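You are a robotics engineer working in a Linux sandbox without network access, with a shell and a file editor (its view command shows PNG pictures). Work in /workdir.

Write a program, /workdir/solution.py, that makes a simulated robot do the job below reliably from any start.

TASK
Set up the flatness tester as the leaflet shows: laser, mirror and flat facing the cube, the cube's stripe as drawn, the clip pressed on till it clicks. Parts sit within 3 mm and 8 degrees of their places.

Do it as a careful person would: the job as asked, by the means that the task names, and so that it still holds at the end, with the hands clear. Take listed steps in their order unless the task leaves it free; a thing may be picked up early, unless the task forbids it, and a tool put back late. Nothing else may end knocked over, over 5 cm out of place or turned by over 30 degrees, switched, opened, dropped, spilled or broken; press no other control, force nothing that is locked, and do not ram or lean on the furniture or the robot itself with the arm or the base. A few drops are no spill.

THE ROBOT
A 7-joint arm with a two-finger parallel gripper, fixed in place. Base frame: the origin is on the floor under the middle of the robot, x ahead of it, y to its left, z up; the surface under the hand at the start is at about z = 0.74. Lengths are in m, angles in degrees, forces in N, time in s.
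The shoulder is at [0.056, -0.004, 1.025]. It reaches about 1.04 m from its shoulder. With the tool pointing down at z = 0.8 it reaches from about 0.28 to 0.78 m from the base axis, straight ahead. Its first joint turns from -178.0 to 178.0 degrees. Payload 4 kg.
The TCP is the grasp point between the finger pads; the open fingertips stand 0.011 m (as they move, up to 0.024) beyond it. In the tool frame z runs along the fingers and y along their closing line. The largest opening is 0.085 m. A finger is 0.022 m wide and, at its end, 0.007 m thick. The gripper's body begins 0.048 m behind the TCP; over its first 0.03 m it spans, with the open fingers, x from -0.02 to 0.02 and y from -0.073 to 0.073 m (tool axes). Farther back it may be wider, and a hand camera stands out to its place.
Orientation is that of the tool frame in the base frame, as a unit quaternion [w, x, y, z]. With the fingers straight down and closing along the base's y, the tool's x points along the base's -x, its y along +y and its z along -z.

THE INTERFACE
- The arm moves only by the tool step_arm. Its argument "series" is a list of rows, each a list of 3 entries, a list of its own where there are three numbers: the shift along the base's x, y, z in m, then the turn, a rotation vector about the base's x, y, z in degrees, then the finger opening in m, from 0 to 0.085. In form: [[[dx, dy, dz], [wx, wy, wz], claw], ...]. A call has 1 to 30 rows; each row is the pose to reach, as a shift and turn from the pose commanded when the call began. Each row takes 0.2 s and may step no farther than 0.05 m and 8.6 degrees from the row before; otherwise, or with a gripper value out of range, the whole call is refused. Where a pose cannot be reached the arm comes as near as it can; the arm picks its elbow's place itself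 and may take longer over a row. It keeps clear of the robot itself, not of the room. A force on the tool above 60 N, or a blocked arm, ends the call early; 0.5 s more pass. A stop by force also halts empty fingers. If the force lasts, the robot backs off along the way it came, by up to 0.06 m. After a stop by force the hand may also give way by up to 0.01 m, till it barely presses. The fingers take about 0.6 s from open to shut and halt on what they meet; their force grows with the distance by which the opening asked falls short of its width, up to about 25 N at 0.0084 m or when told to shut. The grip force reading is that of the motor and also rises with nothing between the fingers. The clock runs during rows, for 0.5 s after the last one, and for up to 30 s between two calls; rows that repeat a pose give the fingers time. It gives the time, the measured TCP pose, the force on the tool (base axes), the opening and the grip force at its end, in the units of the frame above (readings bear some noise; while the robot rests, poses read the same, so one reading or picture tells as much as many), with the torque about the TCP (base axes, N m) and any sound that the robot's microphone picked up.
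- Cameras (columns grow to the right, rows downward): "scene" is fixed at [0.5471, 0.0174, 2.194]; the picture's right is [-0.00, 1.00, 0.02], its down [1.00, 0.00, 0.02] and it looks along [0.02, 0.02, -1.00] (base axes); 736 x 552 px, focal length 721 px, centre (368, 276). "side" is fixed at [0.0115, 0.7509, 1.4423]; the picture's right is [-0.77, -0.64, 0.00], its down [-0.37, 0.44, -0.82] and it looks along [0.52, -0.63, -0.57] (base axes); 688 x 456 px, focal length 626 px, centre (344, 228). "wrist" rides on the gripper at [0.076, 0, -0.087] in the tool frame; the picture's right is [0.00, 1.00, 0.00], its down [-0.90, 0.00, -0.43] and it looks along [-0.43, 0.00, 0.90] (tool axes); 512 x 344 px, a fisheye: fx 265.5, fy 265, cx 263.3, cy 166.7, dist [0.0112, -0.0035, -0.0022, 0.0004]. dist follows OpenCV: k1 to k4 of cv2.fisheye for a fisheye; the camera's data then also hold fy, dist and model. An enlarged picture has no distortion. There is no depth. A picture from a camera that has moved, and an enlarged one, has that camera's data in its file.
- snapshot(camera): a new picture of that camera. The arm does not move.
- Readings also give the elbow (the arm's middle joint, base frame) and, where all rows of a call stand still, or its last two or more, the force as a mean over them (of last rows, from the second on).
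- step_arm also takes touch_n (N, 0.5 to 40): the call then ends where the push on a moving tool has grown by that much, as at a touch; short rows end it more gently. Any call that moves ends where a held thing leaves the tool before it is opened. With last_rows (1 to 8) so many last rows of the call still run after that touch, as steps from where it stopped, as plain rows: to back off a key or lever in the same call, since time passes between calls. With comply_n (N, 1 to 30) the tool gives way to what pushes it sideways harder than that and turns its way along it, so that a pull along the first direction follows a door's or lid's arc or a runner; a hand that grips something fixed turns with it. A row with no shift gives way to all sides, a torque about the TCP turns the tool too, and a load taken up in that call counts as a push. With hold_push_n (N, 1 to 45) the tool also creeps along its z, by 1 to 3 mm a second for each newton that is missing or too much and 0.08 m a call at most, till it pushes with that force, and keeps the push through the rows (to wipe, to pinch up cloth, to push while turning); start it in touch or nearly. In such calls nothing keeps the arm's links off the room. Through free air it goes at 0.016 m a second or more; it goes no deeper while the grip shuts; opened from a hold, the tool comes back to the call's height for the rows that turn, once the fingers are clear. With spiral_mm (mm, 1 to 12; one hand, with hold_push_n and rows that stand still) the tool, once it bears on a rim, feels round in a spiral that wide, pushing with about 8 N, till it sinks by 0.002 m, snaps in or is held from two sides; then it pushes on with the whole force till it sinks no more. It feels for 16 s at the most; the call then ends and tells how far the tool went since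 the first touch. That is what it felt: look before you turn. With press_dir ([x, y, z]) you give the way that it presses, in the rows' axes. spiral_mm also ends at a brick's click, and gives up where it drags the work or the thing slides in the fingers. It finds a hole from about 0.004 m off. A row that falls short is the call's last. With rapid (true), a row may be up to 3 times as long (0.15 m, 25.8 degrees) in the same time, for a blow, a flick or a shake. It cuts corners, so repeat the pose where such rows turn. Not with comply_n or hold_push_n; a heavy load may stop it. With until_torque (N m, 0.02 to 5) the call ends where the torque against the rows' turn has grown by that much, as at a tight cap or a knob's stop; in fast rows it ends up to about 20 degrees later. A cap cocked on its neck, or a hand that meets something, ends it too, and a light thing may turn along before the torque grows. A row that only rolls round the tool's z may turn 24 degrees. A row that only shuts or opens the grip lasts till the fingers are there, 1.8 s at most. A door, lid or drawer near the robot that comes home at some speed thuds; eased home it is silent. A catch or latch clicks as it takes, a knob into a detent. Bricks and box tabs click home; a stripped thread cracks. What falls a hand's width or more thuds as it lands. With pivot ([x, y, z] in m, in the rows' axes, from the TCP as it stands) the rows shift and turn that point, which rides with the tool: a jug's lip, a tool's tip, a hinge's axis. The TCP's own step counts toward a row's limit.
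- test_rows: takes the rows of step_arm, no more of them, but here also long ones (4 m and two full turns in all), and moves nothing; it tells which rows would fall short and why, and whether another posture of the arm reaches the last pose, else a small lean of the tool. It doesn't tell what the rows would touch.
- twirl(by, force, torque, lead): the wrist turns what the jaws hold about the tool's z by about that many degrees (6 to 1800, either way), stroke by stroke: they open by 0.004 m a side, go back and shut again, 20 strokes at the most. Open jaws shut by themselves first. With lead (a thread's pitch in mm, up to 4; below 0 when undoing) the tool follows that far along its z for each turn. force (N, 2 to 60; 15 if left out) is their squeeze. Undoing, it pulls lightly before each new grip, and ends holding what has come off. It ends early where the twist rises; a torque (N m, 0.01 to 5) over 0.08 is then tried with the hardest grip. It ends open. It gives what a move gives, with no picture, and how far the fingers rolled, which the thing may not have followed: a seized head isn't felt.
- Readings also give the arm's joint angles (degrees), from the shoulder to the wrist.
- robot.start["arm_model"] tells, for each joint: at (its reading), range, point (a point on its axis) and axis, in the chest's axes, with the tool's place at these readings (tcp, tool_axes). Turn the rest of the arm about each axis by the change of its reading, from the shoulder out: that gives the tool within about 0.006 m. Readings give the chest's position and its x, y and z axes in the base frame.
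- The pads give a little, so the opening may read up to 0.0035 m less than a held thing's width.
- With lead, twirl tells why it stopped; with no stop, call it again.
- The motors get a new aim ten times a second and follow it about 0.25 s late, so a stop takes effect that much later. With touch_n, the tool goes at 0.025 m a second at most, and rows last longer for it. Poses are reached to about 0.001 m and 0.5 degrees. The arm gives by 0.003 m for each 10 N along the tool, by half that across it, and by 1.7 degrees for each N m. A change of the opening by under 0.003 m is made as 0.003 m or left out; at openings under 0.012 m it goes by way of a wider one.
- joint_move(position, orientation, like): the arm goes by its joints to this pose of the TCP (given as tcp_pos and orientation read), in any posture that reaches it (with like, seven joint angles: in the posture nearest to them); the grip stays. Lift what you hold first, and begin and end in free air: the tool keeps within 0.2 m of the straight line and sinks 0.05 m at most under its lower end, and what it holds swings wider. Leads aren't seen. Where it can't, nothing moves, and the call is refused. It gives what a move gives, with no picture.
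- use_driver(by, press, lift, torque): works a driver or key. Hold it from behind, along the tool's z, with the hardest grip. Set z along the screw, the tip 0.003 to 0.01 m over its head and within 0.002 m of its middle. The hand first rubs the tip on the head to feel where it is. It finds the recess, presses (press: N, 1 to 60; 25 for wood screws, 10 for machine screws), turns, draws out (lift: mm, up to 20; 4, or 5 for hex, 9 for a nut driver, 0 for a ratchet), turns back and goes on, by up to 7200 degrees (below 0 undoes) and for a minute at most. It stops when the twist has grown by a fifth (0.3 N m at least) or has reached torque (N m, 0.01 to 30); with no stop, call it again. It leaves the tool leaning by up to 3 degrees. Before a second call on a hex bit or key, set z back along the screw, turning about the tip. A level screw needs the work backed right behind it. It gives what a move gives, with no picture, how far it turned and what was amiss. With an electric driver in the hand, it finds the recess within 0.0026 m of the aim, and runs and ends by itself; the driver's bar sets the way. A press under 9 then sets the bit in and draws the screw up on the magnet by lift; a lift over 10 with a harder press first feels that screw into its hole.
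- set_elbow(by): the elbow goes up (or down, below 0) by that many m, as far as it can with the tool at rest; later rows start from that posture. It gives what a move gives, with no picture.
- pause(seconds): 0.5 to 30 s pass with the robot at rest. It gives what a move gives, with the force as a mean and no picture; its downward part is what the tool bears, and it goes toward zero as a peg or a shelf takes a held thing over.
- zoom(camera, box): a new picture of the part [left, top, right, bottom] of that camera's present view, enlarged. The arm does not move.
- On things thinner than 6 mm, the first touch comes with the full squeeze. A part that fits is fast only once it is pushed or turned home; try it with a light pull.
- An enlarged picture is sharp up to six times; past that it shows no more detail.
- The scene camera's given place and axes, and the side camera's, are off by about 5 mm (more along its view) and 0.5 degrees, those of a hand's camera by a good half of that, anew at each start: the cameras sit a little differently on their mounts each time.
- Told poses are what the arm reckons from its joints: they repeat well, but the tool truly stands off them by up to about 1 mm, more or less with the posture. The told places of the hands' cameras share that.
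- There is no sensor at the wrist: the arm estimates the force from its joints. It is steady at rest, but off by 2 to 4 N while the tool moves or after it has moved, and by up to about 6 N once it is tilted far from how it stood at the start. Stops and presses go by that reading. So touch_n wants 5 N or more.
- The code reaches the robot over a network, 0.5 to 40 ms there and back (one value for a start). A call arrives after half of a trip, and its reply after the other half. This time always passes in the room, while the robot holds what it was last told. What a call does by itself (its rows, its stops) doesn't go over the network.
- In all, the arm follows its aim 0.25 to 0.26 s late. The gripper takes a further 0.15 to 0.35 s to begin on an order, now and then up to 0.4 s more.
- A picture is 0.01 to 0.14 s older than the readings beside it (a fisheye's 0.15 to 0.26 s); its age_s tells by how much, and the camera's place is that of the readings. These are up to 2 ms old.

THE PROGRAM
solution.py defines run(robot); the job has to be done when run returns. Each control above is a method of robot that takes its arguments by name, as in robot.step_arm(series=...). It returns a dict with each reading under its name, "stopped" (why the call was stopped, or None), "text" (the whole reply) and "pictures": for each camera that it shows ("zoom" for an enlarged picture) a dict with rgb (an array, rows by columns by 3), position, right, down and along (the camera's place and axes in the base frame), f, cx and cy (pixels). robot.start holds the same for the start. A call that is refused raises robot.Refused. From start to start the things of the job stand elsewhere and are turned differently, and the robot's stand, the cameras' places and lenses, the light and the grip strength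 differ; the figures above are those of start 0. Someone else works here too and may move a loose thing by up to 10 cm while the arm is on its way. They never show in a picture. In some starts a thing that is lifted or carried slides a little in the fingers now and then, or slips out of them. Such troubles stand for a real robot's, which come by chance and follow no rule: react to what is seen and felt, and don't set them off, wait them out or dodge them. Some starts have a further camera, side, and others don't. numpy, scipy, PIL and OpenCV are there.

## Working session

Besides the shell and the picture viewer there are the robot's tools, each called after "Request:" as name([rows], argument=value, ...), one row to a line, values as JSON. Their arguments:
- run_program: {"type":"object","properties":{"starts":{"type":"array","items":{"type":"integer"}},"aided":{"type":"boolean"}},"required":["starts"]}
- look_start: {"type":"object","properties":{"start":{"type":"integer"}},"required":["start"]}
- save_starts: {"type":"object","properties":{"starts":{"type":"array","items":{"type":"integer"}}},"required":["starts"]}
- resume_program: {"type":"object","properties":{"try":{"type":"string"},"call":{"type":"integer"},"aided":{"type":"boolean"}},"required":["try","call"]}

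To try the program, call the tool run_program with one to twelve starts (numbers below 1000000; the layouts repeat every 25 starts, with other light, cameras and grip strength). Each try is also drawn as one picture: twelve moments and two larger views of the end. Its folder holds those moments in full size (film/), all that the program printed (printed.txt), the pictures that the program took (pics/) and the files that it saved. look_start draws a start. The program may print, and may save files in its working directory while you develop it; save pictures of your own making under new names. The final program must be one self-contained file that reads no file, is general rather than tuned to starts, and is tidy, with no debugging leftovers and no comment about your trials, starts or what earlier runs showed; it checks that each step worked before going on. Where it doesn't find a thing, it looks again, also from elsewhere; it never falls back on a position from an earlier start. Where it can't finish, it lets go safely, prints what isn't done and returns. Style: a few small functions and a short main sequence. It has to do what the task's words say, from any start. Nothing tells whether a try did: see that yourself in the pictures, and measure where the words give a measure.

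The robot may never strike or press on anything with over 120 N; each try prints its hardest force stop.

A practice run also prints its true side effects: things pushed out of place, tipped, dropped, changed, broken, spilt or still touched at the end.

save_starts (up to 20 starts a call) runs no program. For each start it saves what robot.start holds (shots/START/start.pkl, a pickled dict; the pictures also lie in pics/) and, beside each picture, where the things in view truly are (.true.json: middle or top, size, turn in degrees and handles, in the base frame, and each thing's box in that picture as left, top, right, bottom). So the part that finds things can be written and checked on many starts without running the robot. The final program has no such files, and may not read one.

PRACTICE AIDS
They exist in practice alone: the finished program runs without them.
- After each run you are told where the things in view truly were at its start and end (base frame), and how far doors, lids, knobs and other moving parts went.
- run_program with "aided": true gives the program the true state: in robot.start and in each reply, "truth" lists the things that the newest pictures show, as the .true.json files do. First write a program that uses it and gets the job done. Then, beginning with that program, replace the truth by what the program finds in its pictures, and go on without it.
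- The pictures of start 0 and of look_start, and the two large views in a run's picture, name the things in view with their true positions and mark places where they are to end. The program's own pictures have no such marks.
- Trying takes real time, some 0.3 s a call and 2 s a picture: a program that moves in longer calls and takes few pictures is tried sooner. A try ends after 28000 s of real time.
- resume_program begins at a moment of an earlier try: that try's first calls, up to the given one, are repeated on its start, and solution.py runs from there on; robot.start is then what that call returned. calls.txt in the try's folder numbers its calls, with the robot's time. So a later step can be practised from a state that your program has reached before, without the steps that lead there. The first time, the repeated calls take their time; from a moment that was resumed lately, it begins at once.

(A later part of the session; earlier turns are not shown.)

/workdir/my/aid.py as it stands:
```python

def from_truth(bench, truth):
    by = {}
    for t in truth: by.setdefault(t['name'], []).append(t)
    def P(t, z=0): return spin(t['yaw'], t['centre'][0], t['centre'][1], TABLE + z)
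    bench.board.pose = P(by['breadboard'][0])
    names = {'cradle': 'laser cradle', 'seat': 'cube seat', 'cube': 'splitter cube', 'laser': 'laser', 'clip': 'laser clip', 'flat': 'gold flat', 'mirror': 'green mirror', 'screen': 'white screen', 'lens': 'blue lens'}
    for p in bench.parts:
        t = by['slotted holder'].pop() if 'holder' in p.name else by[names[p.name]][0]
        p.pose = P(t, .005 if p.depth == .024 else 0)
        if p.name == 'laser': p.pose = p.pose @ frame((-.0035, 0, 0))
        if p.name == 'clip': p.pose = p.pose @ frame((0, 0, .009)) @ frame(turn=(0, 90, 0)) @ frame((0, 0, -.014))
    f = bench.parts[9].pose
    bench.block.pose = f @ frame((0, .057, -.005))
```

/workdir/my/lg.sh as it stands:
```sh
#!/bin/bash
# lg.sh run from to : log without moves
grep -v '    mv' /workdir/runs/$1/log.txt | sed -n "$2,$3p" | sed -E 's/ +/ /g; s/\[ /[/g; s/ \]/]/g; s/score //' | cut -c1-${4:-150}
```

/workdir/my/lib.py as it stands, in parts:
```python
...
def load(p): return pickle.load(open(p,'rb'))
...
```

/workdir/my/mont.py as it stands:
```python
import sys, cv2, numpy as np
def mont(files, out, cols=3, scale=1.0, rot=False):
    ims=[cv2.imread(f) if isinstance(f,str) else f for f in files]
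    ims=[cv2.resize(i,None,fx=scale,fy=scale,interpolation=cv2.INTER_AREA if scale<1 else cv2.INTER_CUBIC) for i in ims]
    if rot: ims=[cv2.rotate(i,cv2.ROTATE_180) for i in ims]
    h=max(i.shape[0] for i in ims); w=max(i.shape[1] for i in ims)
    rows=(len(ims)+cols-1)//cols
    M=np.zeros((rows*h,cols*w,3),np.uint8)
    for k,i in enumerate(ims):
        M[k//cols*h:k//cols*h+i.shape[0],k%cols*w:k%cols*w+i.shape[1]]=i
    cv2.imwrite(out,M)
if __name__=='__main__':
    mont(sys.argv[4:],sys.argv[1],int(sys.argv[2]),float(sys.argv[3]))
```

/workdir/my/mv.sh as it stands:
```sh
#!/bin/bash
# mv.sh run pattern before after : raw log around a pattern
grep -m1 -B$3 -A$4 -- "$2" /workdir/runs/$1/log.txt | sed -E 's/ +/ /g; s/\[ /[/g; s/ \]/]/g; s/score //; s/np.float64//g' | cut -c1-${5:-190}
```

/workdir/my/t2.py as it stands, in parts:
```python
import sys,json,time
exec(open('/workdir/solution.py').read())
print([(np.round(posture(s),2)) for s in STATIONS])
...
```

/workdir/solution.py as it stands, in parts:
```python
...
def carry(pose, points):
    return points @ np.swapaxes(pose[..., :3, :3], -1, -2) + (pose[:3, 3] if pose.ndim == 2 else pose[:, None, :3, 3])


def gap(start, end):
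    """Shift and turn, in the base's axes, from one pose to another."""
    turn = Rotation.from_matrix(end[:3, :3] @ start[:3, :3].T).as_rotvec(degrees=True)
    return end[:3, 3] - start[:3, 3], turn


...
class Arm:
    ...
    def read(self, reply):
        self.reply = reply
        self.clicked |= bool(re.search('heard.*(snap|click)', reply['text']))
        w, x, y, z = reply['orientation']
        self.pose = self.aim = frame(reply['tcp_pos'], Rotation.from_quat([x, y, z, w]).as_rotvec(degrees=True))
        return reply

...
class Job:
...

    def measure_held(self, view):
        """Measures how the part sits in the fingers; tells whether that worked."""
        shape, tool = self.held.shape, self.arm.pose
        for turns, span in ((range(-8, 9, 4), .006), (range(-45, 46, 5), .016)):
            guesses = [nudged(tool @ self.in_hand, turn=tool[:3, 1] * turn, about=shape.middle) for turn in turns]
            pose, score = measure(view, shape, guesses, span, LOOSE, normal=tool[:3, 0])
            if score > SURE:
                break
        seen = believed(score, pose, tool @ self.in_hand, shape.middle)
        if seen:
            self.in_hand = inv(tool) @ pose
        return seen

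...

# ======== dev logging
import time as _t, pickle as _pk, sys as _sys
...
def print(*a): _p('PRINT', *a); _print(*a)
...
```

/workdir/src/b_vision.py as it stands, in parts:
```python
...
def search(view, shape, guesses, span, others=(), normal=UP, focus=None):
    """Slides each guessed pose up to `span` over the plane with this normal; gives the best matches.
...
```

```bash
cd /workdir; cat > my/t16.py <<'E'
exec(open('/workdir/solution.py').read().split('# ======== dev')[0])
import pickle,sys
np.set_printoptions(precision=1,suppress=True,linewidth=200)
for s in (0,3,4,5,6,11):
    L=pickle.load(open(f'runs/013_start{s}/fits.pkl','rb'))
    out=[]
    for f in L:
        if f['caller']!='measure_held': continue
        sh=globals()[f['name']]; tool=f['blinds'][0][1]
        a,b=inv(tool)@f['start'],inv(tool)@f['pose']
        d=(carry(b,sh.middle)-carry(a,sh.middle))*1000; t=gap(a,b)[1]
        out.append('%d %s %.2f %s %s'%(f['n'],f['name'][:4],f['score'],d,t))
    print(s,' | '.join(o.replace('  ',' ').replace('[ ','[') for o in out))
E
python3 my/t16.py
```

```text
0 81 CRAD 0.80 [0.2 -1. -0.2] [0.1 0.3 0.3] | 85 SEAT 0.83 [-0.7 -0.8 -0.9] [-0.5 -0.3 0.2] | 90 CUBE 0.49 [1.3 -1.7 8. ] [-1.5 8.7 -1.7] | 91 CUBE 0.45 [1. -2.4 13.5] [-1.1 9.1 -1.3] | 136 SEAT 0.89 [-0.7 1.  1.7] [-0.7 0.5 -0.4] | 140 SEAT 0.88 [2.1 -0.6 0.1] [-0.  6.9 -0.2] | 142 SEAT 0.82 [-1.5 -0. -3.3] [0. -10.1  0.1] | 143 SEAT 0.85 [-0.  0.2 0. ] [-1.3 0. -0.7]
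3 56 CRAD 0.80 [0.1 0. -0.2] [-0.2 0. -0.6] | 61 SEAT 0.78 [1.3 0.2 -0.3] [0. -0.2 0.1] | 65 CUBE 0.75 [0. -0. -0.6] [-0.4 -0.3 -0.3] | 69 LASE 0.78 [-2.1 0. -1.1] [-0.2 -0.3 -0.3] | 75 CLIP 0.76 [-0.  0.5 0.8] [-0.3 0.1 -0.1] | 80 CLIP 0.86 [-1.5 -0.3 5.7] [0.1 8.3 0. ]
4 31 CRAD 0.73 [-0.6 0.3 0.6] [-0.1 0.1 0. ] | 35 SEAT 0.77 [-1.  0.1 0.8] [0.2 -0.5 0.1] | 39 CUBE 0.74 [-0.1 0.7 -1.1] [0.2 0.1 -0.1] | 44 LASE 0.73 [0. -0.3 0.1] [-0. -0.9 -0.2] | 49 CLIP 0.82 [1.7 0.7 -0.8] [-1.6 0.1 -0.2] | 53 CLIP 0.71 [1.2 -0.2 1.8] [0.6 9.2 -0.7] | 61 CLIP 0.72 [-0.1 0.2 0.2] [-0. -0.2 0.2] | 62 CLIP 0.82 [-0.7 0.1 -1.6] [0.2 -8.7 -0.1] | 86 CLIP 0.84 [0.4 0.5 -1.2] [0.5 0.9 0.3] | 90 CLIP 0.65 [0.2 -0.1 -0.5] [1.1 0. 0.1] | 98 HOLD 0.70 [0.5 0.1 0.3] [0.1 0.3 -0. ] | 102 HOLD 0.76 [1.2 0.2 -1.9] [-0. -0.4 -0.5] | 107 HOLD 0.75 [0.  0.5 -0. ] [-0. -0.1 0. ] | 112 HOLD 0.65 [1.4 0. 0.7] [0.1 0. -0.1] | 116 FACE 0.71 [-0.3 0.6 0.4] [1.2 -0.6 0.6] | 120 FACE 0.74 [-0.6 0.2 0.6] [1. -0.6 -0.6] | 124 CLEA 0.70 [0.7 0.2 -0.2] [1.1 0.5 0.8] | 129 CLEA 0.64 [0.4 0.5 -0.1] [0.9 0.2 0.3]
5 160 CRAD 0.79 [-0.3 -0.1 0.1] [-0.1 -0.1 0.1] | 164 SEAT 0.77 [-0.2 -0.5 -1.5] [-0.3 -0.2 -0.1] | 168 CUBE 0.79 [0. -0.6 -0.4] [-0.8 -0.4 -0.2] | 172 LASE 0.73 [0.6 -0.4 -0.2] [0. -0.3 -0.2] | 178 CLIP 0.91 [-1.2 -0.2 3.7] [0.5 6.9 0. ] | 212 CLIP 0.50 [1.4 -0.7 -0.1] [3.8 2.6 0.9] | 214 CLIP 0.73 [1. -0. -1.] [-0.8 17.  0.6] | 221 HOLD 0.78 [1.8 0.2 -1.6] [-0.3 -0.3 0. ] | 226 HOLD 0.70 [-0.4 -0. -0.4] [-0.2 -0.1 0. ] | 231 HOLD 0.72 [-0.1 -0.2 -2.3] [0.  0.6 -0. ] | 236 HOLD 0.68 [-1. -0.  1.3] [0.1 -0.1 -0.3] | 240 FACE 0.80 [-0.2 -0.7 -0. ] [-0.8 -0.7 -1.1] | 244 FACE 0.78 [-0.  0.1 -0.2] [-1. -0.7 -0.5] | 248 CLEA 0.65 [0.5 -0.7 0.1] [-0.9 0.3 -0.1] | 252 CLEA 0.74 [-0.1 0.1 0.3] [-0.1 0.3 -0. ]
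6 43 CRAD 0.81 [-0.6 -0.2 0.1] [0.3 0. -0.1] | 74 SEAT 0.82 [-1.2 1.1 -0.8] [-0.3 -0.2 0.2] | 78 CUBE 0.80 [0.5 -0.2 -0.5] [0.4 1. 0.2] | 82 LASE 0.81 [0.3 -0.5 -0.2] [0.2 -0.2 -0.3] | 88 LASE 0.66 [0.7 0. -0.2] [-0.2 -0.3 -0.1] | 94 CLIP 0.87 [1.9 0.8 0.8] [-0.7 -1.1 -0.1] | 102 HOLD 0.80 [0.9 0.2 -1.3] [0.2 -0.7 0.2] | 107 HOLD 0.76 [-0.6 -0.2 0. ] [0.2 0. -0.1] | 111 HOLD 0.81 [2. -0.3 -0.1] [0.3 0.2 0.4] | 115 HOLD 0.73 [-2.5 0. -2.2] [-0.3 -0.2 -0.3] | 119 FACE 0.60 [-2.1 0.3 3.3] [0.1 3.4 0. ] | 123 FACE 0.63 [0.3 0.1 -1. ] [1.2 -0.6 0.7] | 127 CLEA 0.60 [-0.1 0.2 0.7] [1. 0.4 0.7] | 131 CLEA 0.63 [0.1 0. -0.9] [-0.8 0.2 -0.2]
11 29 CRAD 0.76 [-0.9 0.1 0.8] [-0.2 -0.2 0.4] | 62 CRAD 0.78 [0.1 -0.2 0.2] [-0.4 -0.2 0.3] | 67 SEAT 0.46 [1.1 0.5 9. ] [-0.6 19. -0.1] | 68 SEAT 0.45 [1.1 1.6 1.1] [-1.4 1.2 -0.8] | 72 SEAT 0.83 [-1. -0.6 0.8] [0.6 -3.3 0.1] | 74 SEAT 0.80 [2.1 0.2 2.2] [-0.1 10.1 0. ] | 88 SEAT 0.80 [0.2 0.2 4.7] [-1.1 4.6 -1.3] | 89 SEAT 0.79 [-1. -0.3 0.4] [0.8 -2.1 0.5] | 146 CRAD 0.79 [1. -1.1 -1.1] [0.3 0.3 -0.4] | 154 CRAD 0.73 [1.1 0. -1.7] [0.4 -0.2 0.8] | 155 CRAD 0.73 [-0.1 0.1 0.1] [-0.3 -0.1 -0.2] | 176 CRAD 0.82 [-0.1 -0.3 0.9] [0.4 -0.3 0. ] | 333 CRAD 0.75 [-0.2 -0.3 1.1] [-0.5 -0.3 0.1]
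```

```bash
cd /workdir; d=runs/013_start0; ls $d/film; python3 my/mont.py /tmp/m.png 3 0.62 $d/f088* $d/f090* $(ls $d/f09[2-9]* | head -2) runs/013_start4/f053* runs/013_start5/f178*; my/lg.sh 013_start0 1 400 150 | sed -n '/fit#91 /,/fit#108 /p' | grep -v 'locate \(HOLDER\|CLEAR\|FACED\|CLIP\|LASER\|CUBE\)'
```

```text
00_0s.png
01_26s.png
02_53s.png
03_111s.png
04_184s.png
05_231s.png
06_335s.png
07_459s.png
08_572s.png
09_723s.png
10_894s.png
11_1096s.png
[1579] fit#91 measure_held CUBE 0.45 [436.5 104.5 795.3] [149.2 -9.2 -0.9] moved [-2.2 -1.5 -13.5] [5.7 7.2 1.3]
[1579] PRINT Looking again: the cube is not in the hand as it was
[1579] WITHDRAW
[1593] SURVEY
[1664] PRINT Looking again: stopped in row 5: the held thing left the tool; the commanded pose is now the measured one
[1664] WITHDRAW
[1674] SURVEY
[1744] FIND_BOARD
[1755] fit#92 find_board BOARD 0.95 [466.6 90.3 740.8] [148.4 -0.1 -0.6] moved [0.6 0.4 0.9] [-0.4 -0.8 179.8]
[1760] fit#93 find_board BOARD 0.94 [466.8 88.6 740.7] [148.4 0.1 0.1] moved [0.8 -1.1 0.7] [-0.1 0.3 179.8]
[1765] fit#94 find_board BOARD 0.94 [465.4 88.5 741.7] [148.5 0. 0.] moved [-0.6 -1.2 1.7] [-0.1 0.1 179.9]
[1771] fit#95 find_board BOARD 0.95 [465.7 88.2 740.] [148.4 0.1 0.] moved [-0.2 -1.5 0.] [-0.2 0.1 179.8]
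[1777] fit#96 find_board BOARD 0.95 [465.9 88. 740.3] [148.5 -0. -0.1] moved [-0.1 -1.7 0.3] [-0.2 -0.1 179.9]
[1781] fit#97 find_board BOARD 0.95 [465.2 89.4 740.8] [148.6 -0.1 0.1] moved [-0.8 -0.3 0.9] [-0.1 -0.1 -180.]
[1810] fit#98 locate BLOCK 0.96 [629.6 -112.5 740.2] [-86.5 -0.3 -0.1] moved [0.1 -0.2 -0.5] [-0.1 -0.2 0.2]
[1827] fit#104 locate SEAT 0.22 [435.7 96.9 755.3] [142.8 0.1 -0.2] moved [-4.4 -7.6 -0.] [0.1 -0.3 -5.5]
[1827] fit#105 locate SEAT 0.20 [442.4 96.7 755.6] [142.6 -1.2 -1.] moved [2.5 -8.1 0.2] [1.5 0.3 -5.6]
[1838] fit#108 locate CRADLE 0.83 [550.8 37.8 757.] [149. -0. -0.] moved [0.2 0.3 0.] [0.3 0. 0.1]
```

View /tmp/m.png

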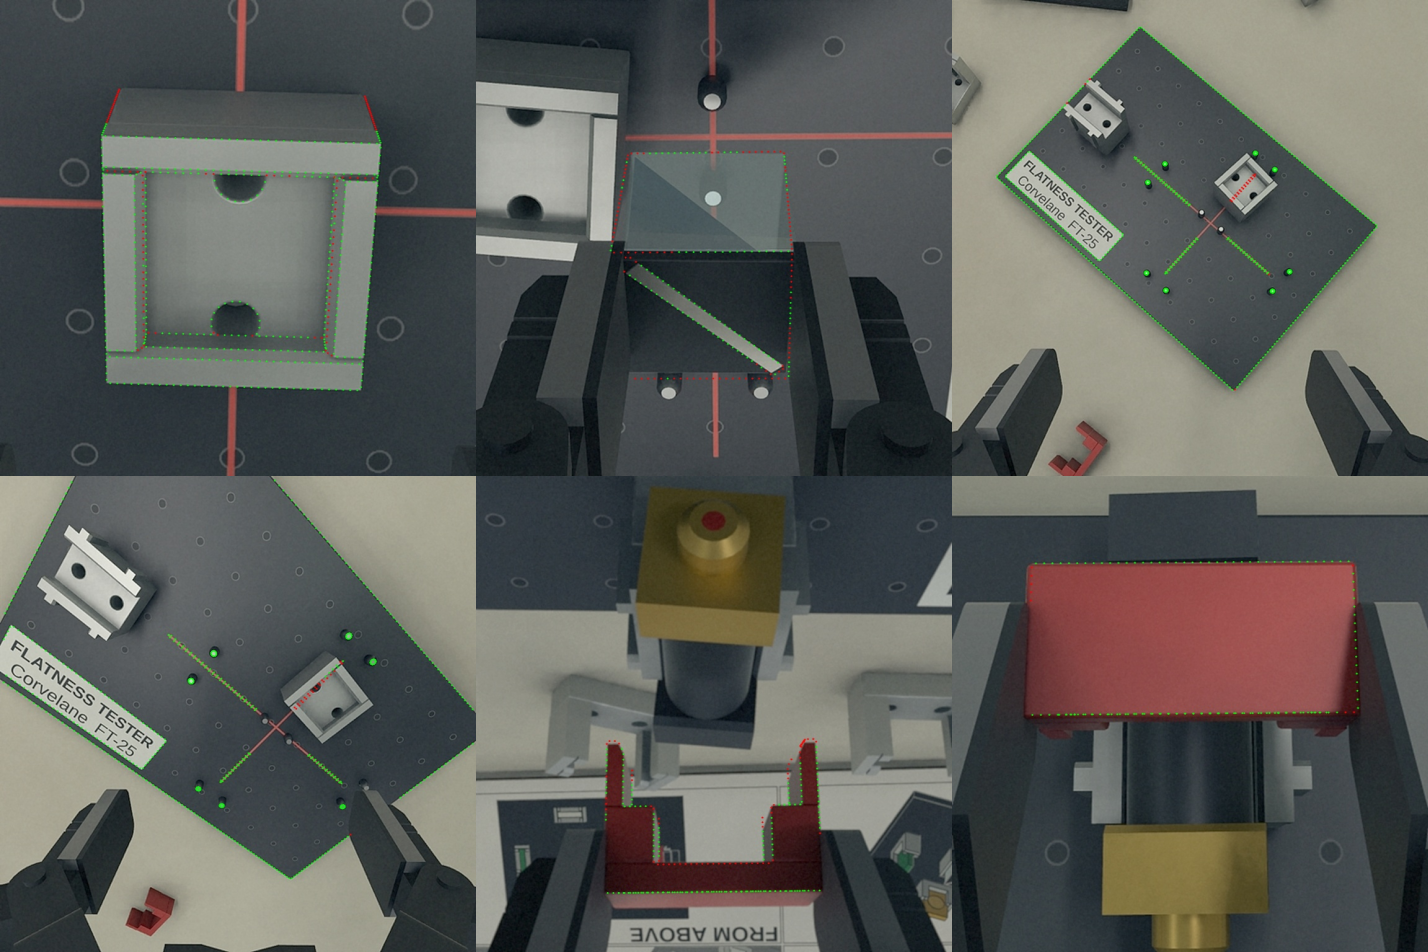

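```bash
cd /workdir; grep -c 'left the tool' runs/0*/log.txt | grep -v ':0'; for d in runs/011_* runs/00[5-9]* runs/010*; do echo $d $(grep -c ' PICK' $d/log.txt) $(tail -1 $d/log.txt | cut -c1-8) $(cat $d/printed.txt | cut -c1-70 | head -4 | tr '\n' '|'); done; for s in 4 5 6; do echo; grep PRINT runs/013_start$s/log.txt | cut -c1-100; done
```

```text
runs/013_start0/log.txt:2
runs/011_start1 0 [ 88] fix [ 72.5 -1.6 -77.8] [ 89.9 0.4 -25.6] board [676. -31.5 739.2] |
runs/011_start10 0 [ 80] fix [ 76.5 1.3 -85.9] [ 90.2 0.2 -25.5] board [617.1 101.3 739.7] |
runs/011_start11 0 [ 86] fix [ 75.6 -0.2 -89.5] [ 90.4 -0.3 -25.9] board [698. 140.8 738.6] |
runs/011_start2 0 [ 86] fix [ 74.7 2.9 -83. ] [ 90.4 -0.2 -25.5] board [735.8 31.1 739.5] |
runs/011_start3 0 [ 79] fix [ 73. 2.9 -84.6] [ 90.2 0.1 -26. ] board [682.2 101.2 740.2] |
runs/011_start4 0 [ 82] fix [ 74.7 -2.7 -88.6] [ 90.1 0. -25.2] board [508.4 27.9 740.2] |
runs/011_start5 0 [ 83] fix [ 80.1 0.6 -90.6] [ 90. 0.1 -25.5] board [589.1 222.7 740.4] |
runs/011_start6 0 [ 87] fix [ 75.4 1.5 -86.3] [ 90.2 -0.1 -25.3] board [719.1 -26.8 739.6] |
runs/011_start7 0 [ 84] fix [ 77.5 2.7 -85. ] [ 89.9 0. -25.7] board [627. 152.2 740.6] |
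runs/011_start8 0 [ 82] fix [ 74.9 -0.6 -84.8] [ 90. -0. -25.5] board [637.7 80.7 739.3] |
runs/011_start9 0 [ 86] fix [ 75.2 -1.6 -89. ] [ 90.2 -0.1 -25.8] board [617.9 92.2 738.8] |
runs/005_start0 go [0.45 0.1 0.86] err [-0.3 0.1 0.1] [-0.19 0.18 -0.12] F [0.7, 0|go [0.45 0.1 0.86] err [-0.2 0.1 0.1] [-0.19 0.18 -0.12] F [0.7, 0|go [0.45 0.1 0.86] err [-0.2 0.2 0.1] [-0.19 0.18 -0.12] F [0.7, 0|go [0.45 0.1 0.86] err [ 0.4 0. -0.3] [-0.11 0. -0.04] F [1.5, -|
runs/006_start0 {'stopped': None, 'text': 'would fall short: row 2, 3 (row 2: joint 6,|{'stopped': None, 'text': 'every row is in reach', 'every row is in re|{'stopped': None, 'text': 'would fall short: row 2 (row 2: joint 4, 7 |go [0.4644 0.089 0.9548] err [-0.3 -0.1 -0.2] [0.11 0. 0. ] F [2.2|
runs/007_start0 [ 6] clock: 7.7|tcp_pos: [0.2598, 0.2602, 1.0286]|orientation: [-0.084, 0.902, 0.374, 0.2]|force: [2.9, 0.7, 3.1]|
runs/008_start0 [ 5] clock: 7.6|tcp_pos: [0.2595, 0.2598, 1.029]|orientation: [-0.083, 0.902, 0.374, 0.201]|force: [3.1, 0.5, 2.7]|
runs/009_start0 [ 196] mv4 [ 557.3 -193.1 873.2] [-180 -10 0] e [-0.2 -0.1 0.|[ 198] mv2 [ 557.3 -193.1 873.1] [-180 -10 0] e [-0.1 -0.1 0.|[ 198] clock: 219.7|tcp_pos: [0.5573, -0.1931, 0.8731]|
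runs/010_start0 [ 4] mv4 [ 557.5 -193.7 873.5] [-180 -10 0] e [ 0. -0.7 0.|[ 5] mv2 [ 557.5 -193.6 873.4] [-180 -10 0] e [ 0. -0.4 0.|[ 5] clock: 219.7|tcp_pos: [0.5575, -0.1936, 0.8734]|

[ 999] PRINT Looking again: the clip has slid too far in the fingers
[1651] PRINT The flatness tester is set up.

[ 651] PRINT Looking again: the lens was not found
[1254] PRINT Looking again: there is no room to grip the cradle
[1463] PRINT Looking again: there is no room to grip the cradle
[1756] PRINT Looking again: there is no room to grip the cradle
[2244] PRINT Looking again: the clip is not where it was
[2739] PRINT The flatness tester is set up.

[1136] PRINT Looking again: the arm fell short
[1143] PRINT Looking again: the arm fell short
[1145] PRINT Looking again: the arm fell short
[1147] PRINT Looking again: the arm fell short
[1155] PRINT Looking again: it found no way there; nothing moved
[1873] PRINT Looking again: the seat has left its place
[2147] PRINT The flatness tester is set up.grep: runs/005_start0/log.txt: No such file or directory
tail: cannot open 'runs/005_start0/log.txt' for reading: No such file or directory
grep: runs/006_start0/log.txt: No such file or directory
tail: cannot open 'runs/006_start0/log.txt' for reading: No such file or directory
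grep: runs/007_start0/log.txt: No such file or directory
tail: cannot open 'runs/007_start0/log.txt' for reading: No such file or directory
grep: runs/008_start0/log.txt: No such file or directory
tail: cannot open 'runs/008_start0/log.txt' for reading: No such file or directory
grep: runs/009_start0/log.txt: No such file or directory
tail: cannot open 'runs/009_start0/log.txt' for reading: No such file or directory
grep: runs/010_start0/log.txt: No such file or directory
tail: cannot open 'runs/010_start0/log.txt' for reading: No such file or directory
```

```bash
cd /workdir; f=runs/013_start6/log.txt; n=$(grep -n 'PRINT' $f | head -1 | cut -d: -f1); sed -n "$((n-13)),$((n+9))p" $f | sed -E 's/ +/ /g; s/\[ /[/g; s/ \]/]/g; s/score //; s/np.float64//g' | cut -c1-230; n=$(grep -n 'left its place' $f | head -1 | cut -d: -f1); sed -n "$((n-4)),$((n))p" $f | sed -E 's/ +/ /g; s/\[ /[/g; s/ \]/]/g; s/score //; s/np.float64//g' | cut -c1-170; grep 'BOARD_CLOSE' $f | tail -4 | cut -c1-120; grep 'SEAT' $f | tail -7 | cut -c1-120
```

```text
[1123] fit#43 measure_held CRADLE 0.81 [724.1 72.4 792.7] [-92.9 0.4 -0.3] moved [-0.5 0.2 -0.1] [0.3 -0. 0.]
[1124] fit#44 line_up BOARD_CLOSE 0.70 [719.6 -26.6 740.9] [-93. -0. 0.] moved [0.2 -0.2 -0.1] [-0. -0. -0.1]
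[1125] mv3 [725.2 71. 805.8] [177 0 0] e [0.1 -0.2 -0.] 0.1 F [-0.2, -2.9, -1.1] w38.0 J [-9 71 -54 46 -129 -80 150] t452 
[1126] mv8 [725.4 71.2 794.5] [177 0 0] e [0.3 0. 1.2] 0.1 F [1.1, -1.1, 1.9] w38.0 J [-10 72 -54 46 -128 -79 150] t454 {'touch_n': 8} 
[1126] RELEASE
[1127] mv2 [725.6 71.3 793.5] [177 0 0] e [0.4 0.1 -0.2] 0.1 F [-0.1, -1.1, 1.4] w49.2 J [-10 72 -54 47 -128 -79 150] t455 
[1128] mv3 [724.6 71.2 817.7] [177 0 0] e [-0.7 -0. 0.1] 0.1 F [-0.2, -1.0, 0.0] w49.2 J [-9 70 -55 46 -129 -81 150] t456 
[1129] mv4 [712.8 70.6 847.7] [-180 0 0] e [0.1 -0.7 0.1] 0.2 F [0.7, -1.6, 0.0] w49.2 J [-11 67 -56 48 -129 -83 152] t458 
[1131] fit#45 locate CRADLE 0.90 [725.2 71.1 758.1] [-93. -0.1 -0.1] moved [0.5 -0.1 1.2] [-0.1 0.2 0.]
[1131] INSTALL seat
[1134] plan seat axis 1 costs 1.0 [('0.1', (0.0), [-134.0, 10.0, -0.0]), ('0.1', (0.0), [-93.0, 10.0, 0.0])] tcp [3. 0. 29.7] [718. -56.6 756.9] [-93. -0. 0.] (True,)
[1134] PICK seat
[1136] mv10 [752.8 146.3 824.] [-149 7 0] e [-19. -37.4 25.5] 15.4 F [-0.9, -0.9, 0.3] w46.4 J [-6 80 -83 42 -102 -87 175] t461 ['out of reach, approached as far as the arm can: row 6 (row 6: joint 7 at its end (1 is at the should
[1136] PRINT Looking again: the arm fell short
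[1136] WITHDRAW
[1137] mv5 [752.4 146.3 856.2] [-149 7 0] e [-0.4 0. -27.8] 0.2 F [-0.2, -2.1, 0.5] w46.4 J [-5 81 -97 40 -90 -95 175] t462 ['out of reach, approached as far as the arm can: row 3 (row 3: joint 7 at its end (1 is at the shoulder);
[1141] mv29 [495.3 195.6 856.9] [-5 14 0] e [0.3 -0.3 0.7] 0.5 F [1.1, -2.8, 0.3] w85.3 J [-12 69 -80 80 -126 -90 -68] t469 
[1143] mv25 [339.3 224.9 856.2] [-134 20 0] e [13. -3.6 -176.1] 11.2 F [0.6, -1.2, -1.0] w85.3 J [26 17 -12 137 -174 -7 -176] t473 ['out of reach, approached as far as the arm can: row 18 (row 18: joint 5, 7 at its end (1 is at th
[1143] PRINT Looking again: the arm fell short
[1143] WITHDRAW
[1144] mv5 [340. 224.8 915.9] [-134 20 0] e [0.7 -0.1 -0.3] 0.1 F [0.5, -0.8, 0.6] w85.3 J [10 8 -28 131 -176 -22 -174] t475 
[1145] mv6 [340. 224.8 916.] [-134 20 0] e [13.7 -3.7 -116.3] 11.3 F [0.5, -0.7, 0.7] w85.3 J [10 8 -28 131 -176 -22 -174] t477 ['out of reach, approached as far as the arm can: row 1 (row 1: joint 5, 7 at its end (1 is at the sho
[1145] PRINT Looking again: the arm fell short
[1867] fit#135 locate CRADLE 0.76 [724.9 72.5 756.7] [-93.1 0.2 0.4] moved [0.2 1.1 -0.3] [0.2 -0.4 -0.]
[1870] mv7 [717.8 -45.6 842.8] [90 0 0] e [0.2 0.1 -0.7] 0.2 F [1.0, -1.8, -1.0] w46.7 J [12 63 48 50 -42 80 -67] t945 
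[1872] fit#136 locate SEAT 0.75 [718.2 -54.8 754.9] [-92.8 0.1 0.1] moved [0.5 2.9 -0.9] [0.1 -0.1 -0.1]
[1873] fit#137 locate SEAT 0.82 [718.4 -54.6 754.8] [-92.9 0.4 0.6] moved [0.6 3. -0.9] [0.4 -0.7 -0.2]
[1873] PRINT Looking again: the seat has left its place
[1551]  fit#103 line_up BOARD_CLOSE score 0.79 [718.3 -26.3 739.5] [-93.1   0.    0. ] moved [-0.3  0.1 -0.7] [-0.  -0. 
[1591]  fit#108 line_up BOARD_CLOSE score 0.71 [719.2 -27.1 739.9] [-93.   0.  -0.] moved [ 0.9 -0.9  0.4] [0.  0.  0.1]
[1646]  fit#112 line_up BOARD_CLOSE score 0.83 [719.5 -27.8 739.9] [-92.9   0.    0. ] moved [ 0.3 -0.6 -0. ] [ 0. -0.  
[1682]  fit#116 line_up BOARD_CLOSE score 0.57 [719.1 -27.4 740.2] [-92.9  -0.    0. ] moved [-0.4  0.4  0.4] [-0.  -0. 
[1369]  fit#79 line_up SEAT score 0.74 [717.1 -56.7 755.6] [-92.8  -0.   -0. ] moved [-0.4 -0.7 -0.2] [ 0.   0.  -0.1]
[1872]  fit#136 locate SEAT score 0.75 [718.2 -54.8 754.9] [-92.8   0.1   0.1] moved [ 0.5  2.9 -0.9] [ 0.1 -0.1 -0.1]
[1873]  fit#137 locate SEAT score 0.82 [718.4 -54.6 754.8] [-92.9   0.4   0.6] moved [ 0.6  3.  -0.9] [ 0.4 -0.7 -0.2]
[2054]  fit#151 locate SEAT score 0.72 [717.3 -56.3 755.3] [-92.7  -0.   -0. ] moved [-0.8 -1.5  0.5] [-0.2  0.1  0.1]
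[2055]  fit#152 locate SEAT score 0.87 [716.8 -56.9 755.1] [-92.7  -1.1  -0.9] moved [-1.1 -1.8  0.2] [-1.2  1.1  0. ]
[2098]  fit#169 locate SEAT score 0.77 [717.7 -57.  755.6] [-92.8  -0.2  -0.3] moved [ 0.5 -0.7  0.3] [-0.2  0.3 -0.1]
[2098]  fit#170 locate SEAT score 0.86 [717.4 -57.5 755.4] [-92.8  -1.2  -0.9] moved [ 0.3 -1.   0. ] [-1.1  0.9 -0.1]
```

```bash
cd /workdir; f=runs/013_start5/log.txt; grep -E 'CRADLE|PRINT|plan cradle' $f | head -20 | sed -E 's/ +/ /g; s/\[ /[/g; s/ \]/]/g; s/score //; s/np.float64//g' | cut -c1-190;  n=$(grep -n 'clip is not where' $f | head -1 | cut -d: -f1); sed -n "$((n-14)),$((n))p" $f | sed -E 's/ +/ /g; s/\[ /[/g; s/ \]/]/g; s/score //; s/np.float64//g' | cut -c1-170; cat my/t13.py
```

```text
[651] PRINT Looking again: the lens was not found
[971] fit#48 locate CRADLE 0.09 [685.2 563.9 740.9] [-56.8 0. 0.4] moved [-3.2 -14. 0.7] [-0.1 -0.4 109.5]
[972] fit#49 locate CRADLE 0.08 [686.1 558. 740.7] [-57.5 3.2 -0.5] moved [-1.7 -20.4 0.5] [3.7 -1.1 114.9]
[976] fit#50 locate CRADLE 0.07 [687.2 566.8 738.8] [135. -0.2 -0.1] moved [-1.2 -11.1 -1.4] [0.2 0.1 -58.6]
[978] fit#51 locate CRADLE 0.09 [686. 563.2 741.1] [-60.7 -1.2 -0.7] moved [-2.4 -14.2 0.9] [-1. 1.4 111.6]
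[983] fit#52 locate CRADLE 0.36 [583.6 35.3 739.6] [91.6 0.1 -0.] moved [1.3 5.2 -0.7] [0.1 -0.1 -179.6]
[984] fit#53 locate CRADLE 0.37 [586.8 34.9 736.8] [92. 0.8 -9.2] moved [2. 4.9 -3.7] [14. -1.5 -172.5]
[989] fit#54 locate CRADLE 0.45 [583.1 35.1 739.2] [-88.2 -0. 0.] moved [0.8 4.9 -1.1] [-0. -0. 0.7]
[990] fit#55 locate CRADLE 0.62 [563.4 34.7 733.8] [-88.6 0.7 -31.9] moved [-10.6 4.6 -8.8] [1.7 32. 6.3]
[1254] PRINT Looking again: there is no room to grip the cradle
[1398] fit#83 locate CRADLE 0.58 [559.9 30.6 733.9] [-87.9 0.8 -32.3] moved [-3.4 -4. 0.1] [0. 0.3 0.7]
[1398] fit#84 locate CRADLE 0.50 [558.3 30.6 737.2] [-88.1 2.3 -35.2] moved [-4.3 -4.4 2.9] [1.4 3.3 0.6]
[1463] PRINT Looking again: there is no room to grip the cradle
[1652] fit#108 locate CRADLE 0.43 [560. 25.4 734.1] [-88.3 0.6 -32.4] moved [0.1 -5.2 0.2] [-0.1 0.1 -0.5]
[1653] fit#109 locate CRADLE 0.46 [560.7 25.7 735.1] [-88. 0.9 -32.4] moved [0.9 -5. 1.1] [0.1 0.1 -0.1]
[1720] fit#118 locate CRADLE 0.48 [590.5 38.3 772.5] [91.9 -0.1 -180.] moved [4.4 0.2 1.] [0.1 0. -0.9]
[1721] fit#119 locate CRADLE 0.57 [592.8 38.1 775.3] [-87.1 -1.6 174.4] moved [5.1 -0.6 3.9] [-8.5 -2.4 -173.9]
[1725] fit#120 locate CRADLE 0.30 [614.4 17.2 759.] [162.4 -90. 108.9] moved [1.4 8. -0.] [-0. -0. -178.7]
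[1725] fit#121 locate CRADLE 0.39 [607.5 18.6 763.] [-11.1 -68.7 -78.7] moved [-5. 9.3 5.1] [-31.2 7.9 -171.]
[1730] fit#122 locate CRADLE 0.36 [555.1 33.5 770.] [91.9 0. 179.8] moved [0.8 -4. -1.2] [0. -0.2 0.2]
[2231] fit#179 line_up CRADLE 0.74 [583.2 320.7 757.6] [-86.4 -0. 0.] moved [-0.5 -0.8 0.5] [-0. -0. 0.1]
[2233] mv3 [583.9 304. 837.] [-86 38 1] e [-0.4 0.3 -0.3] 0.1 F [1.8, -0.2, 2.1] w38.8 J [-15 62 -54 84 13 40 70] t1164 
[2235] mv10 [583.7 303.7 827.7] [-86 38 1] e [-0.6 -0. 7.2] 0.1 F [2.4, 0.4, 3.9] w38.8 J [-15 63 -53 84 14 39 71] t1166 {'touch_n': 8} ['stopped in row 9: the force on t
[2235] RELEASE
[2237] mv2 [583.7 303.7 827.6] [-86 38 1] e [0. 0. -0.1] 0.0 F [2.4, 0.6, 3.2] w50.4 J [-15 63 -53 84 14 39 71] t1167 
[2237] mv3 [584.3 303.8 851.3] [-86 38 1] e [0.6 0.1 -0.4] 0.0 F [1.9, 0.4, 1.3] w50.4 J [-15 61 -54 83 13 41 70] t1168 
[2239] mv3 [583.4 263.2 840.2] [-90 40 0] e [0.2 -0.1 -0.3] 0.5 F [0.5, 1.7, 0.8] w50.4 J [-22 63 -56 87 12 38 73] t1170 
[2240] fit#180 locate CLIP 0.34 [583. 329.5 777.7] [-86.6 0.1 0.] moved [-0.1 8.8 0.9] [0.1 -0. -0.2]
[2240] fit#181 locate CLIP 0.56 [582.2 323.9 781.3] [-84.3 -11.4 -3.2] moved [-0.4 6. 4.3] [-11.6 2.3 1.8]
[2241] plan clip axis 1 costs 0.9 [('0.1', (0.5), [-85.0, -6.0, -3.0]), ('0.0', (0.5), [-86.0, 5.0, 0.0])] tcp [2.3 0. 40.7] [583.2 320.7 776.8] [-86.4 -0. 0.] (True,)
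[2241] PICK clip
[2243] mv10 [583.7 330.1 845.2] [-84 -6 -3] e [-0.2 0.3 0.] 0.3 F [-1.9, -1.2, 0.2] w50.4 J [24 60 -28 52 28 80 48] t1173 
[2244] fit#182 locate CLIP 0.42 [581.5 329.2 783.9] [-89.3 -11.4 -3.8] moved [-0.4 5.2 2.5] [-0. 0.5 -5.1]
[2244] fit#183 locate CLIP 0.49 [581.3 328.6 784.9] [-89. -14.2 -4.3] moved [-0.4 5.3 3.3] [-2.9 0.9 -4.9]
[2244] PRINT Looking again: the clip is not where it was
exec(open('/workdir/my/lib.py').read())
import os
for st in map(int,sys.argv[1:]):
    s,V=survey_of(st); T=Bench(); from_truth(T,s['truth']); b=Bench(); b.board.pose=s['board']; print('== start',st)
    if not os.path.exists(f'/tmp/E{st}.npy'): np.save(f'/tmp/E{st}.npy',edge_heights(V))
    E=np.load(f'/tmp/E{st}.npy'); left=[T.block]+T.parts; out=[]
    for part in sorted((b.block,*b.parts),key=lambda p:SEARCH_ORDER.index(p.shape)):
        t=time.time(); b.map_clutter(E)
        for n,c in enumerate(candidates(V,part,b)):
            m=[(norm(carry(c,part.shape.middle)-q.centre()),q) for q in left if q.shape is part.shape and q.colour==part.colour]
            e,q=min(m,key=lambda x:x[0])
            if e<.014: part.pose=q.pose; left.remove(q); out.append('%s#%d:%dmm/%.0fs'%(part.name[:6],n,e*1000,time.time()-t)); break
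        else: out.append(part.name+' LOST')
    print(' '.join(out)); b.map_clutter(E)
    job=Job.__new__(Job); job.bench=b; job.grasp_sets={}; job.arm=type('A',(),{'pose':STATIONS[0]})(); out=[]
    for p in b.parts:
        t=time.time(); o=''
        try:
            for _ in range(4):
                k,tg,fin=job.plan(p); g=job.grasps(p); gr=b.ground(p)
                c=g.costs[k]+sum(effort(P@g.poses[k:k+1])[0]+g.room_cost(k,P,gr) for P in (p.pose,tg)); o+='%.1f%s'%(c,'' if fin else '>'); p.pose=tg
                if fin: break
        except Trouble as e: o+='FAIL'; p.pose=p.goals()[0]
        p.check_place(); out.append('%s:%s/%.0fs'%(p.name[:6],o,time.time()-t))
    print(' '.join(out),flush=True)
```

```bash
cd /workdir; python3 - <<'E'
import re,numpy as np
for s in (0,3,4,5,6,11):
    L=open(f'runs/013_start{s}/log.txt').read().split('\n'); prev=None; J=[]
    for i,l in enumerate(L):
        m=re.search(r' J \[([^\]]*)\]',l)
        if not m: continue
        j=np.array(m.group(1).split(),float); J.append(j)
        if prev is not None and (j[5]<0)!=(prev[0][5]<0) and s in (0,6,5,4):
            f=lambda x: re.sub(r' +',' ',re.sub(r' e \[.*\] w',' w',x))[:110]
            print(s,f(prev[1]),'->',f(l))
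        prev=(j,l)
    J=np.array(J); print('   ',s,len(J),J.min(0),J.max(0),(J[:,5]<0).sum())
E
f=runs/013_start0/log.txt; n=$(grep -n 'no way there' $f | head -1 | cut -d: -f1); sed -n "$((n-4)),$((n))p" $f | sed -E 's/ +/ /g; s/\[ /[/g; s/ \]/]/g' | cut -c1-170;  f=runs/013_start6/log.txt; n=$(grep -n 'no way there' $f | head -1 | cut -d: -f1); sed -n "$((n-2)),$((n+6))p" $f | sed -E 's/ +/ /g; s/\[ /[/g; s/ \]/]/g' | cut -c1-170; python3 -c "
import pickle;d=pickle.load(open('/workdir/shots/0/start.pkl','rb'));print([j['range'] for j in d['arm_model']['joints']] if isinstance(d['arm_model'],dict) and 'joints' in d['arm_model'] else d['arm_model'])"
```

```text
0 [2047] mv4 [338.6 374.7 807.2] [130 40 0] w46.6 J [ 102 64 54 86 -11 64 -106] t1023  -> [2055] mv28 [386.7 319.9 808.6] [-47 34 0] w46.6 J [ 50 52 43 99 116 -79 -24] t1029 
    0 267 [ -92.   -9.  -51.   22.  -60. -109. -132.] [108.  84. 140. 140. 154. 106. 126.] 40
    3 662 [ -66.   -8.  -77.   28. -131.   11. -145.] [ 83.  84.  56. 139.  70. 102. 124.] 0
4 [1099] mv7 [ 508.5 -101.2 950.2] [-90 30 0] w38.7 J [-44 38 -24 83 -14 75 118] t581  -> [1138] mv29 [ 454.6 -210.8 823. ] [89 35 0] w38.7 J [-39 52 -54 114 -98 -77 28] t605 
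4 [1145] mv3 [ 446.6 -227.1 791.6] [60 45 0] w50.4 J [ -30 63 -43 95 -110 -90 15] t613  -> [1149] mv30 [ 617.6 -201.2 787.8] [-100 50 0] w50.4 J [-57 87 -68 46 22 85 103] t620 
    4 289 [ -93.   -8.  -71.   39. -111.  -90. -132.] [ 92.  92.  73. 134. 133. 107. 137.] 6
    5 442 [ -45.   -9.  -59.   26. -119.    9. -115.] [ 99.  77.  63. 137.  28.  94. 128.] 0
6 [1057] mv13 [ 835.9 -253. 806.7] [-150 40 0] w85.3 J [-39 77 -37 35 0 52 66] t412  -> [1108] mv28 [ 755. -249.2 806.7] [120 40 0] w85.3 J [ -18 61 -23 71 -103 -50 78] t436 
6 [1157] mv4 [ 326.6 228.8 1032.1] [-145 20 0] w85.3 J [ -16 54 -124 117 -118 -95 101] t495  -> [1164] mv3 [ 344.5 198.5 1032.3] [-150 20 0] w85.3 J [ 18 -6 -16 119 0 48 -4] t507 
    6 323 [ -84.   -8. -129.   15. -176. -107. -176.] [ 80.  81.  64. 137.  19.  93. 175.] 25
    11 680 [-102.  -15.  -55.   29. -166.  -90. -118.] [110.  86.  81. 134.  24.  99. 119.] 5
[2075] mv2 [451.7 123.2 821.] [-121 -54 0] e [-0.1 -0. 0.] 0.1 F [-0.6, -3.0, -0.9] w35.9 J [61 84 76 66 150 -105 -115] t1041 
[2078] mv6 [451.4 123.3 880.9] [-121 -54 0] e [-0.3 0.1 -0.1] 0.0 F [-2.0, -2.4, -3.9] w35.9 J [61 79 79 66 154 -109 -112] t1042 
[2086] mv16 [326.6 229. 1032.5] [-145 20 0] e [0.3 0.5 0.2] 0.2 F [2.3, -1.7, -0.3] w35.9 J [105 55 134 120 124 -95 -113] t1047 
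[2086] SURVEY
[2087] PRINT Looking again: it found no way there; nothing moved
[1155] mv23 [326.7 228.7 1032.2] [-145 20 0] e [0.4 0.2 -0.1] 0.3 F [0.3, -0.9, 0.7] w85.3 J [-16 54 -124 117 -118 -94 101] t492 
[1155] SURVEY
[1155] PRINT Looking again: it found no way there; nothing moved
[1155] WITHDRAW
[1156] mv5 [326.6 228.2 1091.9] [-145 20 0] e [-0.1 -0.5 -0.3] 0.2 F [0.8, 1.4, -0.1] w85.3 J [-17 51 -129 108 -122 -100 106] t494 
[1157] mv4 [326.6 228.8 1032.1] [-145 20 0] e [0.3 0.3 -0.2] 0.4 F [1.9, -2.0, 0.3] w85.3 J [-16 54 -124 117 -118 -95 101] t495 
[1157] SURVEY
[1164] mv3 [344.5 198.5 1032.3] [-150 20 0] e [-0.5 -0.7 0.] 0.2 F [0.0, -1.7, -0.9] w85.3 J [18 -6 -16 119 0 48 -4] t507 
[1167] mv6 [398.2 -0.2 1032.3] [-180 20 0] e [-0.1 -0.2 0.] 0.3 F [0.9, -0.4, -0.2] w85.3 J [7 -8 6 120 1 48 -1] t509 
{'at': [-43.11, 37.69, -90.86, 83.66, 37.84, 95.48, 136.27], 'range': [[-175.0, 175.0], [-126.0, 126.0], [-175.0, 175.0], [2.0, 145.0], [-175.0, 175.0], [-117.0, 117.0], [-175.0, 175.0]], 'point': [[0.06, 0.0, -0.1284], [0.0563, -0.0039, 0.0], [0.1459, -0.0965, 0.1665], [0.236, -0.181, 0.3369], [0.3823, -0.0343, 0.3609], [0.4584, 0.0386, 0.3711], [0.4583, 0.0389, 0.2037]], 'axis': [[0.0, 0.0, 1.0], [0.6834, 0.73, 0.0], [-0.4463, 0.4178, -0.7913], [-0.5879, 0.5298, 0.6113], [-0.7198, -0.6874, -0.0965], [-0.6907, 0.7231, 0.0008], [-0.0002, -0.0013, 1.0]], 'slides': [False, False, False, False, False, False, False], 'tcp': [0.4584, 0.0391, 0.0616], 'tool_axes': [[-1.0, 0.0007, -0.0002], [0.0007, 1.0, 0.0013], [0.0002, 0.0013, -1.0]]}
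```

```bash
cd /workdir; for s in 4 5 6; do echo "== $s"; awk '/INSTALL/{p=$0; sub(/.*INSTALL /,"",p)} /touch_n.: 8/{l=$0; sub(/.* e \[/,"[",l); sub(/\].*/,"]",l); gsub(/ +/," ",l); printf "%s:%s ", substr(p,1,6), l}' runs/013_start$s/log.txt; echo; done; my/mv.sh 013_start6 'PRESS' 4 14 150; cat my/lib.py
```

```text
== 4
cradle:[0.2 0.3 1.5] seat:[-0. 0. 0.8] cube:[-0. -0.6 1.3] laser:[0.2 0.1 1.1] clip:[ 0.2 -0. 0.3] clip:[-0. -0.3 0.1] clip:[-0.1 -0.2 -0.1] clip:[-0.4 0.1 1.2] flat h:[0.1 0.1 0.4] mirror:[-0.3 0.6 0. ] screen:[-0.1 0.3 -0.1] lens h:[-0. 0. 0.2] flat:[ 0.3 -0.5 1.8] mirror:[-0.6 -0.1 1.6] screen:[0.3 0.7 2.1] lens:[-0.5 -0.1 1.6] 
== 5
cradle:[-0.1 0.1 1.5] seat:[ 0.3 -0.1 1.1] cube:[0.4 0.2 0.6] laser:[ 0. -0. 0.7] clip:[-0.6 -0. 7.2] clip:[-0.3 -0.2 8.8] clip:[ 0.3 -0.3 1.7] flat h:[-0.4 0.3 0.3] mirror:[ 0.1 -0. -0.1] screen:[-0.1 -0. 0. ] lens h:[-0.3 0. 0.2] flat:[0.3 0.2 1.7] mirror:[ 0.6 -0. 2. ] screen:[ 0.3 -0. 1.9] lens:[ 0.1 -0.3 2. ] 
== 6
cradle:[0.3 0. 1.2] seat:[ 0.1 0.2 -0.1] cube:[0.2 0.4 0.2] laser:[-0. 0.1 -0.1] laser:[ 0.3 -0.2 -0.1] clip:[0.5 0.1 1.7] flat h:[ 0.2 -0.3 0. ] mirror:[ 0.1 -0.3 -0.2] screen:[ 0.1 -0.3 0.1] lens h:[ 0.2 -0.1 0.2] flat:[-0. -0.3 0.4] mirror:[ 0.1 -0.4 2.3] screen:[0.1 0.4 1. ] lens:[ 0.3 -0.4 1.6] 
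[1503] mv3 [722.4 55.2 839.5] [87 -44 -1] e [-0.8 -0. -0.3] 0.3 F [-1.1, 0.8, -0.5] w50.0 J [-4 67 28 51 -68 88 -58] t742 
[1505] mv7 [724.8 58.3 865.2] [90 -20 0] e [0.6 0.3 0.5] 0.3 F [-0.2, -0.3, 0.5] w50.0 J [8 62 38 47 -53 86 -68] t744 
[1507] fit#96 locate CLIP 0.80 [725.7 73.6 778.1] [-93.3 -0.3 0.1] moved [1.6 1.2 2.] [-0.3 -0.1 -0.2]
[1507] fit#97 locate CLIP 0.79 [725.7 73.4 778.2] [-93.3 -0.4 0.1] moved [1.6 1.1 2.1] [-0.4 -0.1 -0.2]
[1507] PRESS clip
[1509] mv2 [724.6 58.1 864.5] [90 -20 0] e [0.3 0. -0.3] 0.2 F [0.3, -0.2, 0.5] w0.0 J [8 62 38 47 -53 86 -68] t746 
[1511] mv6 [725.4 73.8 841.7] [90 0 0] e [-0.3 0.1 -0.6] 0.3 F [1.2, -0.2, -1.7] w0.0 J [21 65 49 46 -43 82 -78] t748 
[1514] mv9 [725.5 73.3 829.2] [90 0 0] e [-0.2 -0.4 1.9] 0.3 F [-0.4, -0.7, 1.6] w0.0 J [21 66 48 46 -43 81 -78] t751 {'touch_n': 6} 
[1515] mv2 [725.7 73.4 829.1] [90 0 0] e [0.1 -0.2 4.3] 0.1 F [-1.9, -0.9, 5.7] w0.0 J [21 66 48 46 -43 81 -78] t751 
[1517] mv2 [726.4 73.5 829.1] [90 0 0] e [0.7 0.1 3.] 0.1 F [-2.3, -1.5, 9.1] w0.0 J [21 66 48 46 -43 81 -78] t752 
[1519] mv2 [726. 73.5 828.2] [90 0 0] e [0.3 0.1 5.1] 0.1 F [-3.4, -1.9, 11.4] w0.0 J [21 66 48 47 -43 80 -78] t753 ['heard: snap']
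[1522] mv5 [725.4 73.6 855.] [90 0 0] e [-0.3 -0.1 -5.3] 0.3 F [0.8, -1.7, -0.6] w0.0 J [21 64 48 44 -42 84 -79] t755 
[1523] mv2 [725.3 74.1 855.3] [90 0 0] e [-0.1 0.5 0.3] 0.5 F [0.1, -1.4, -0.7] w84.8 J [21 64 48 45 -42 83 -79] t757 
[1525] mv3 [725.7 86.1 866.9] [90 0 0] e [-0. 0.5 -0.2] 0.3 F [1.9, -2.1, 0.4] w84.8 J [21 64 48 43 -42 85 -81] t758 
[1526] fit#98 locate CLIP 0.64 [724.5 71.9 775.1] [-92.8 -0.7 0.3] moved [-1.3 -1.6 -3.1] [-0.5 -0.2 0.4]
[1526] fit#99 locate CLIP 0.78 [724.7 71.3 774.8] [-93.3 -2.2 0.7] moved [-1.2 -1.8 -3.3] [-2. -0.5 -0.]
[1526] INSTALL flat holder
[1527] plan flat holder axis 0 costs 0.3 [('0.1', (0.0), [90.0, 10.0, -0.0]), ('0.1', (0.0), [177.0, 10.0, 0.0])] tcp [0. -2. 28.3] [786.9 -59.9 756.2
[1527] PICK flat holder
import pickle,sys,time,json,glob
exec(''.join(open(f).read() for f in sorted(glob.glob('/workdir/src/*.py'))))
np.set_printoptions(precision=2, suppress=True, linewidth=200)
def ps(P): return '%s %s' % (np.round(P[:3, 3] * 1000, 1), np.round(Rotation.from_matrix(P[:3, :3]).as_euler('ZYX', degrees=True), 2))
def load(p): return pickle.load(open(p,'rb'))
def view_of(f):
    return View(f['pic'],f['cam'],[(Shape([s*1000 for s in sol],step=50),p) for sol,p in f['blinds']])
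def others_of(f): return [(globals()[n],p) for n,p in f['others'] if n]
def draw(view, shape, pose, others=(), k=1.5):
    im = cv2.resize(np.ascontiguousarray(view.rgb[..., ::-1]), None, fx=k, fy=k, interpolation=cv2.INTER_CUBIC)
    im = np.clip(255 * (im / 255.) ** .7, 0, 255).astype(np.uint8)
    seen, px, n = view.outline(shape, pose, others)
    ok = np.abs(edge_offsets(view, px, n, 3)) < max(.8, .00017 / view.pixel_size(pose[:3, 3]))
    for p, o in zip(px, ok): cv2.circle(im, tuple(np.rint(((p + .5) * k - .5) * 16).astype(int)), 14, (0, 255, 0) if o else (0, 0, 255), -1, cv2.LINE_AA, 4)
    return im
sys.path.insert(0,'/workdir/my')
from mont import mont
def survey_of(st, told=False):
    s=load(f'/workdir/runs/012_start{st}/survey.pkl'); sh=Shape(finger_boxes(.085,.085),step=50)
    return s,[View(d['pic'],d['tool']@s['told' if told else 'mount'],[(sh,d['tool'])]) for d in s['views']]
exec(open('/workdir/my/aid.py').read())
def hm_image(H,top=.12):
    im=cv2.applyColorMap(np.clip((H-TABLE)/top*255,0,255).astype(np.uint8),cv2.COLORMAP_TURBO); return im
```

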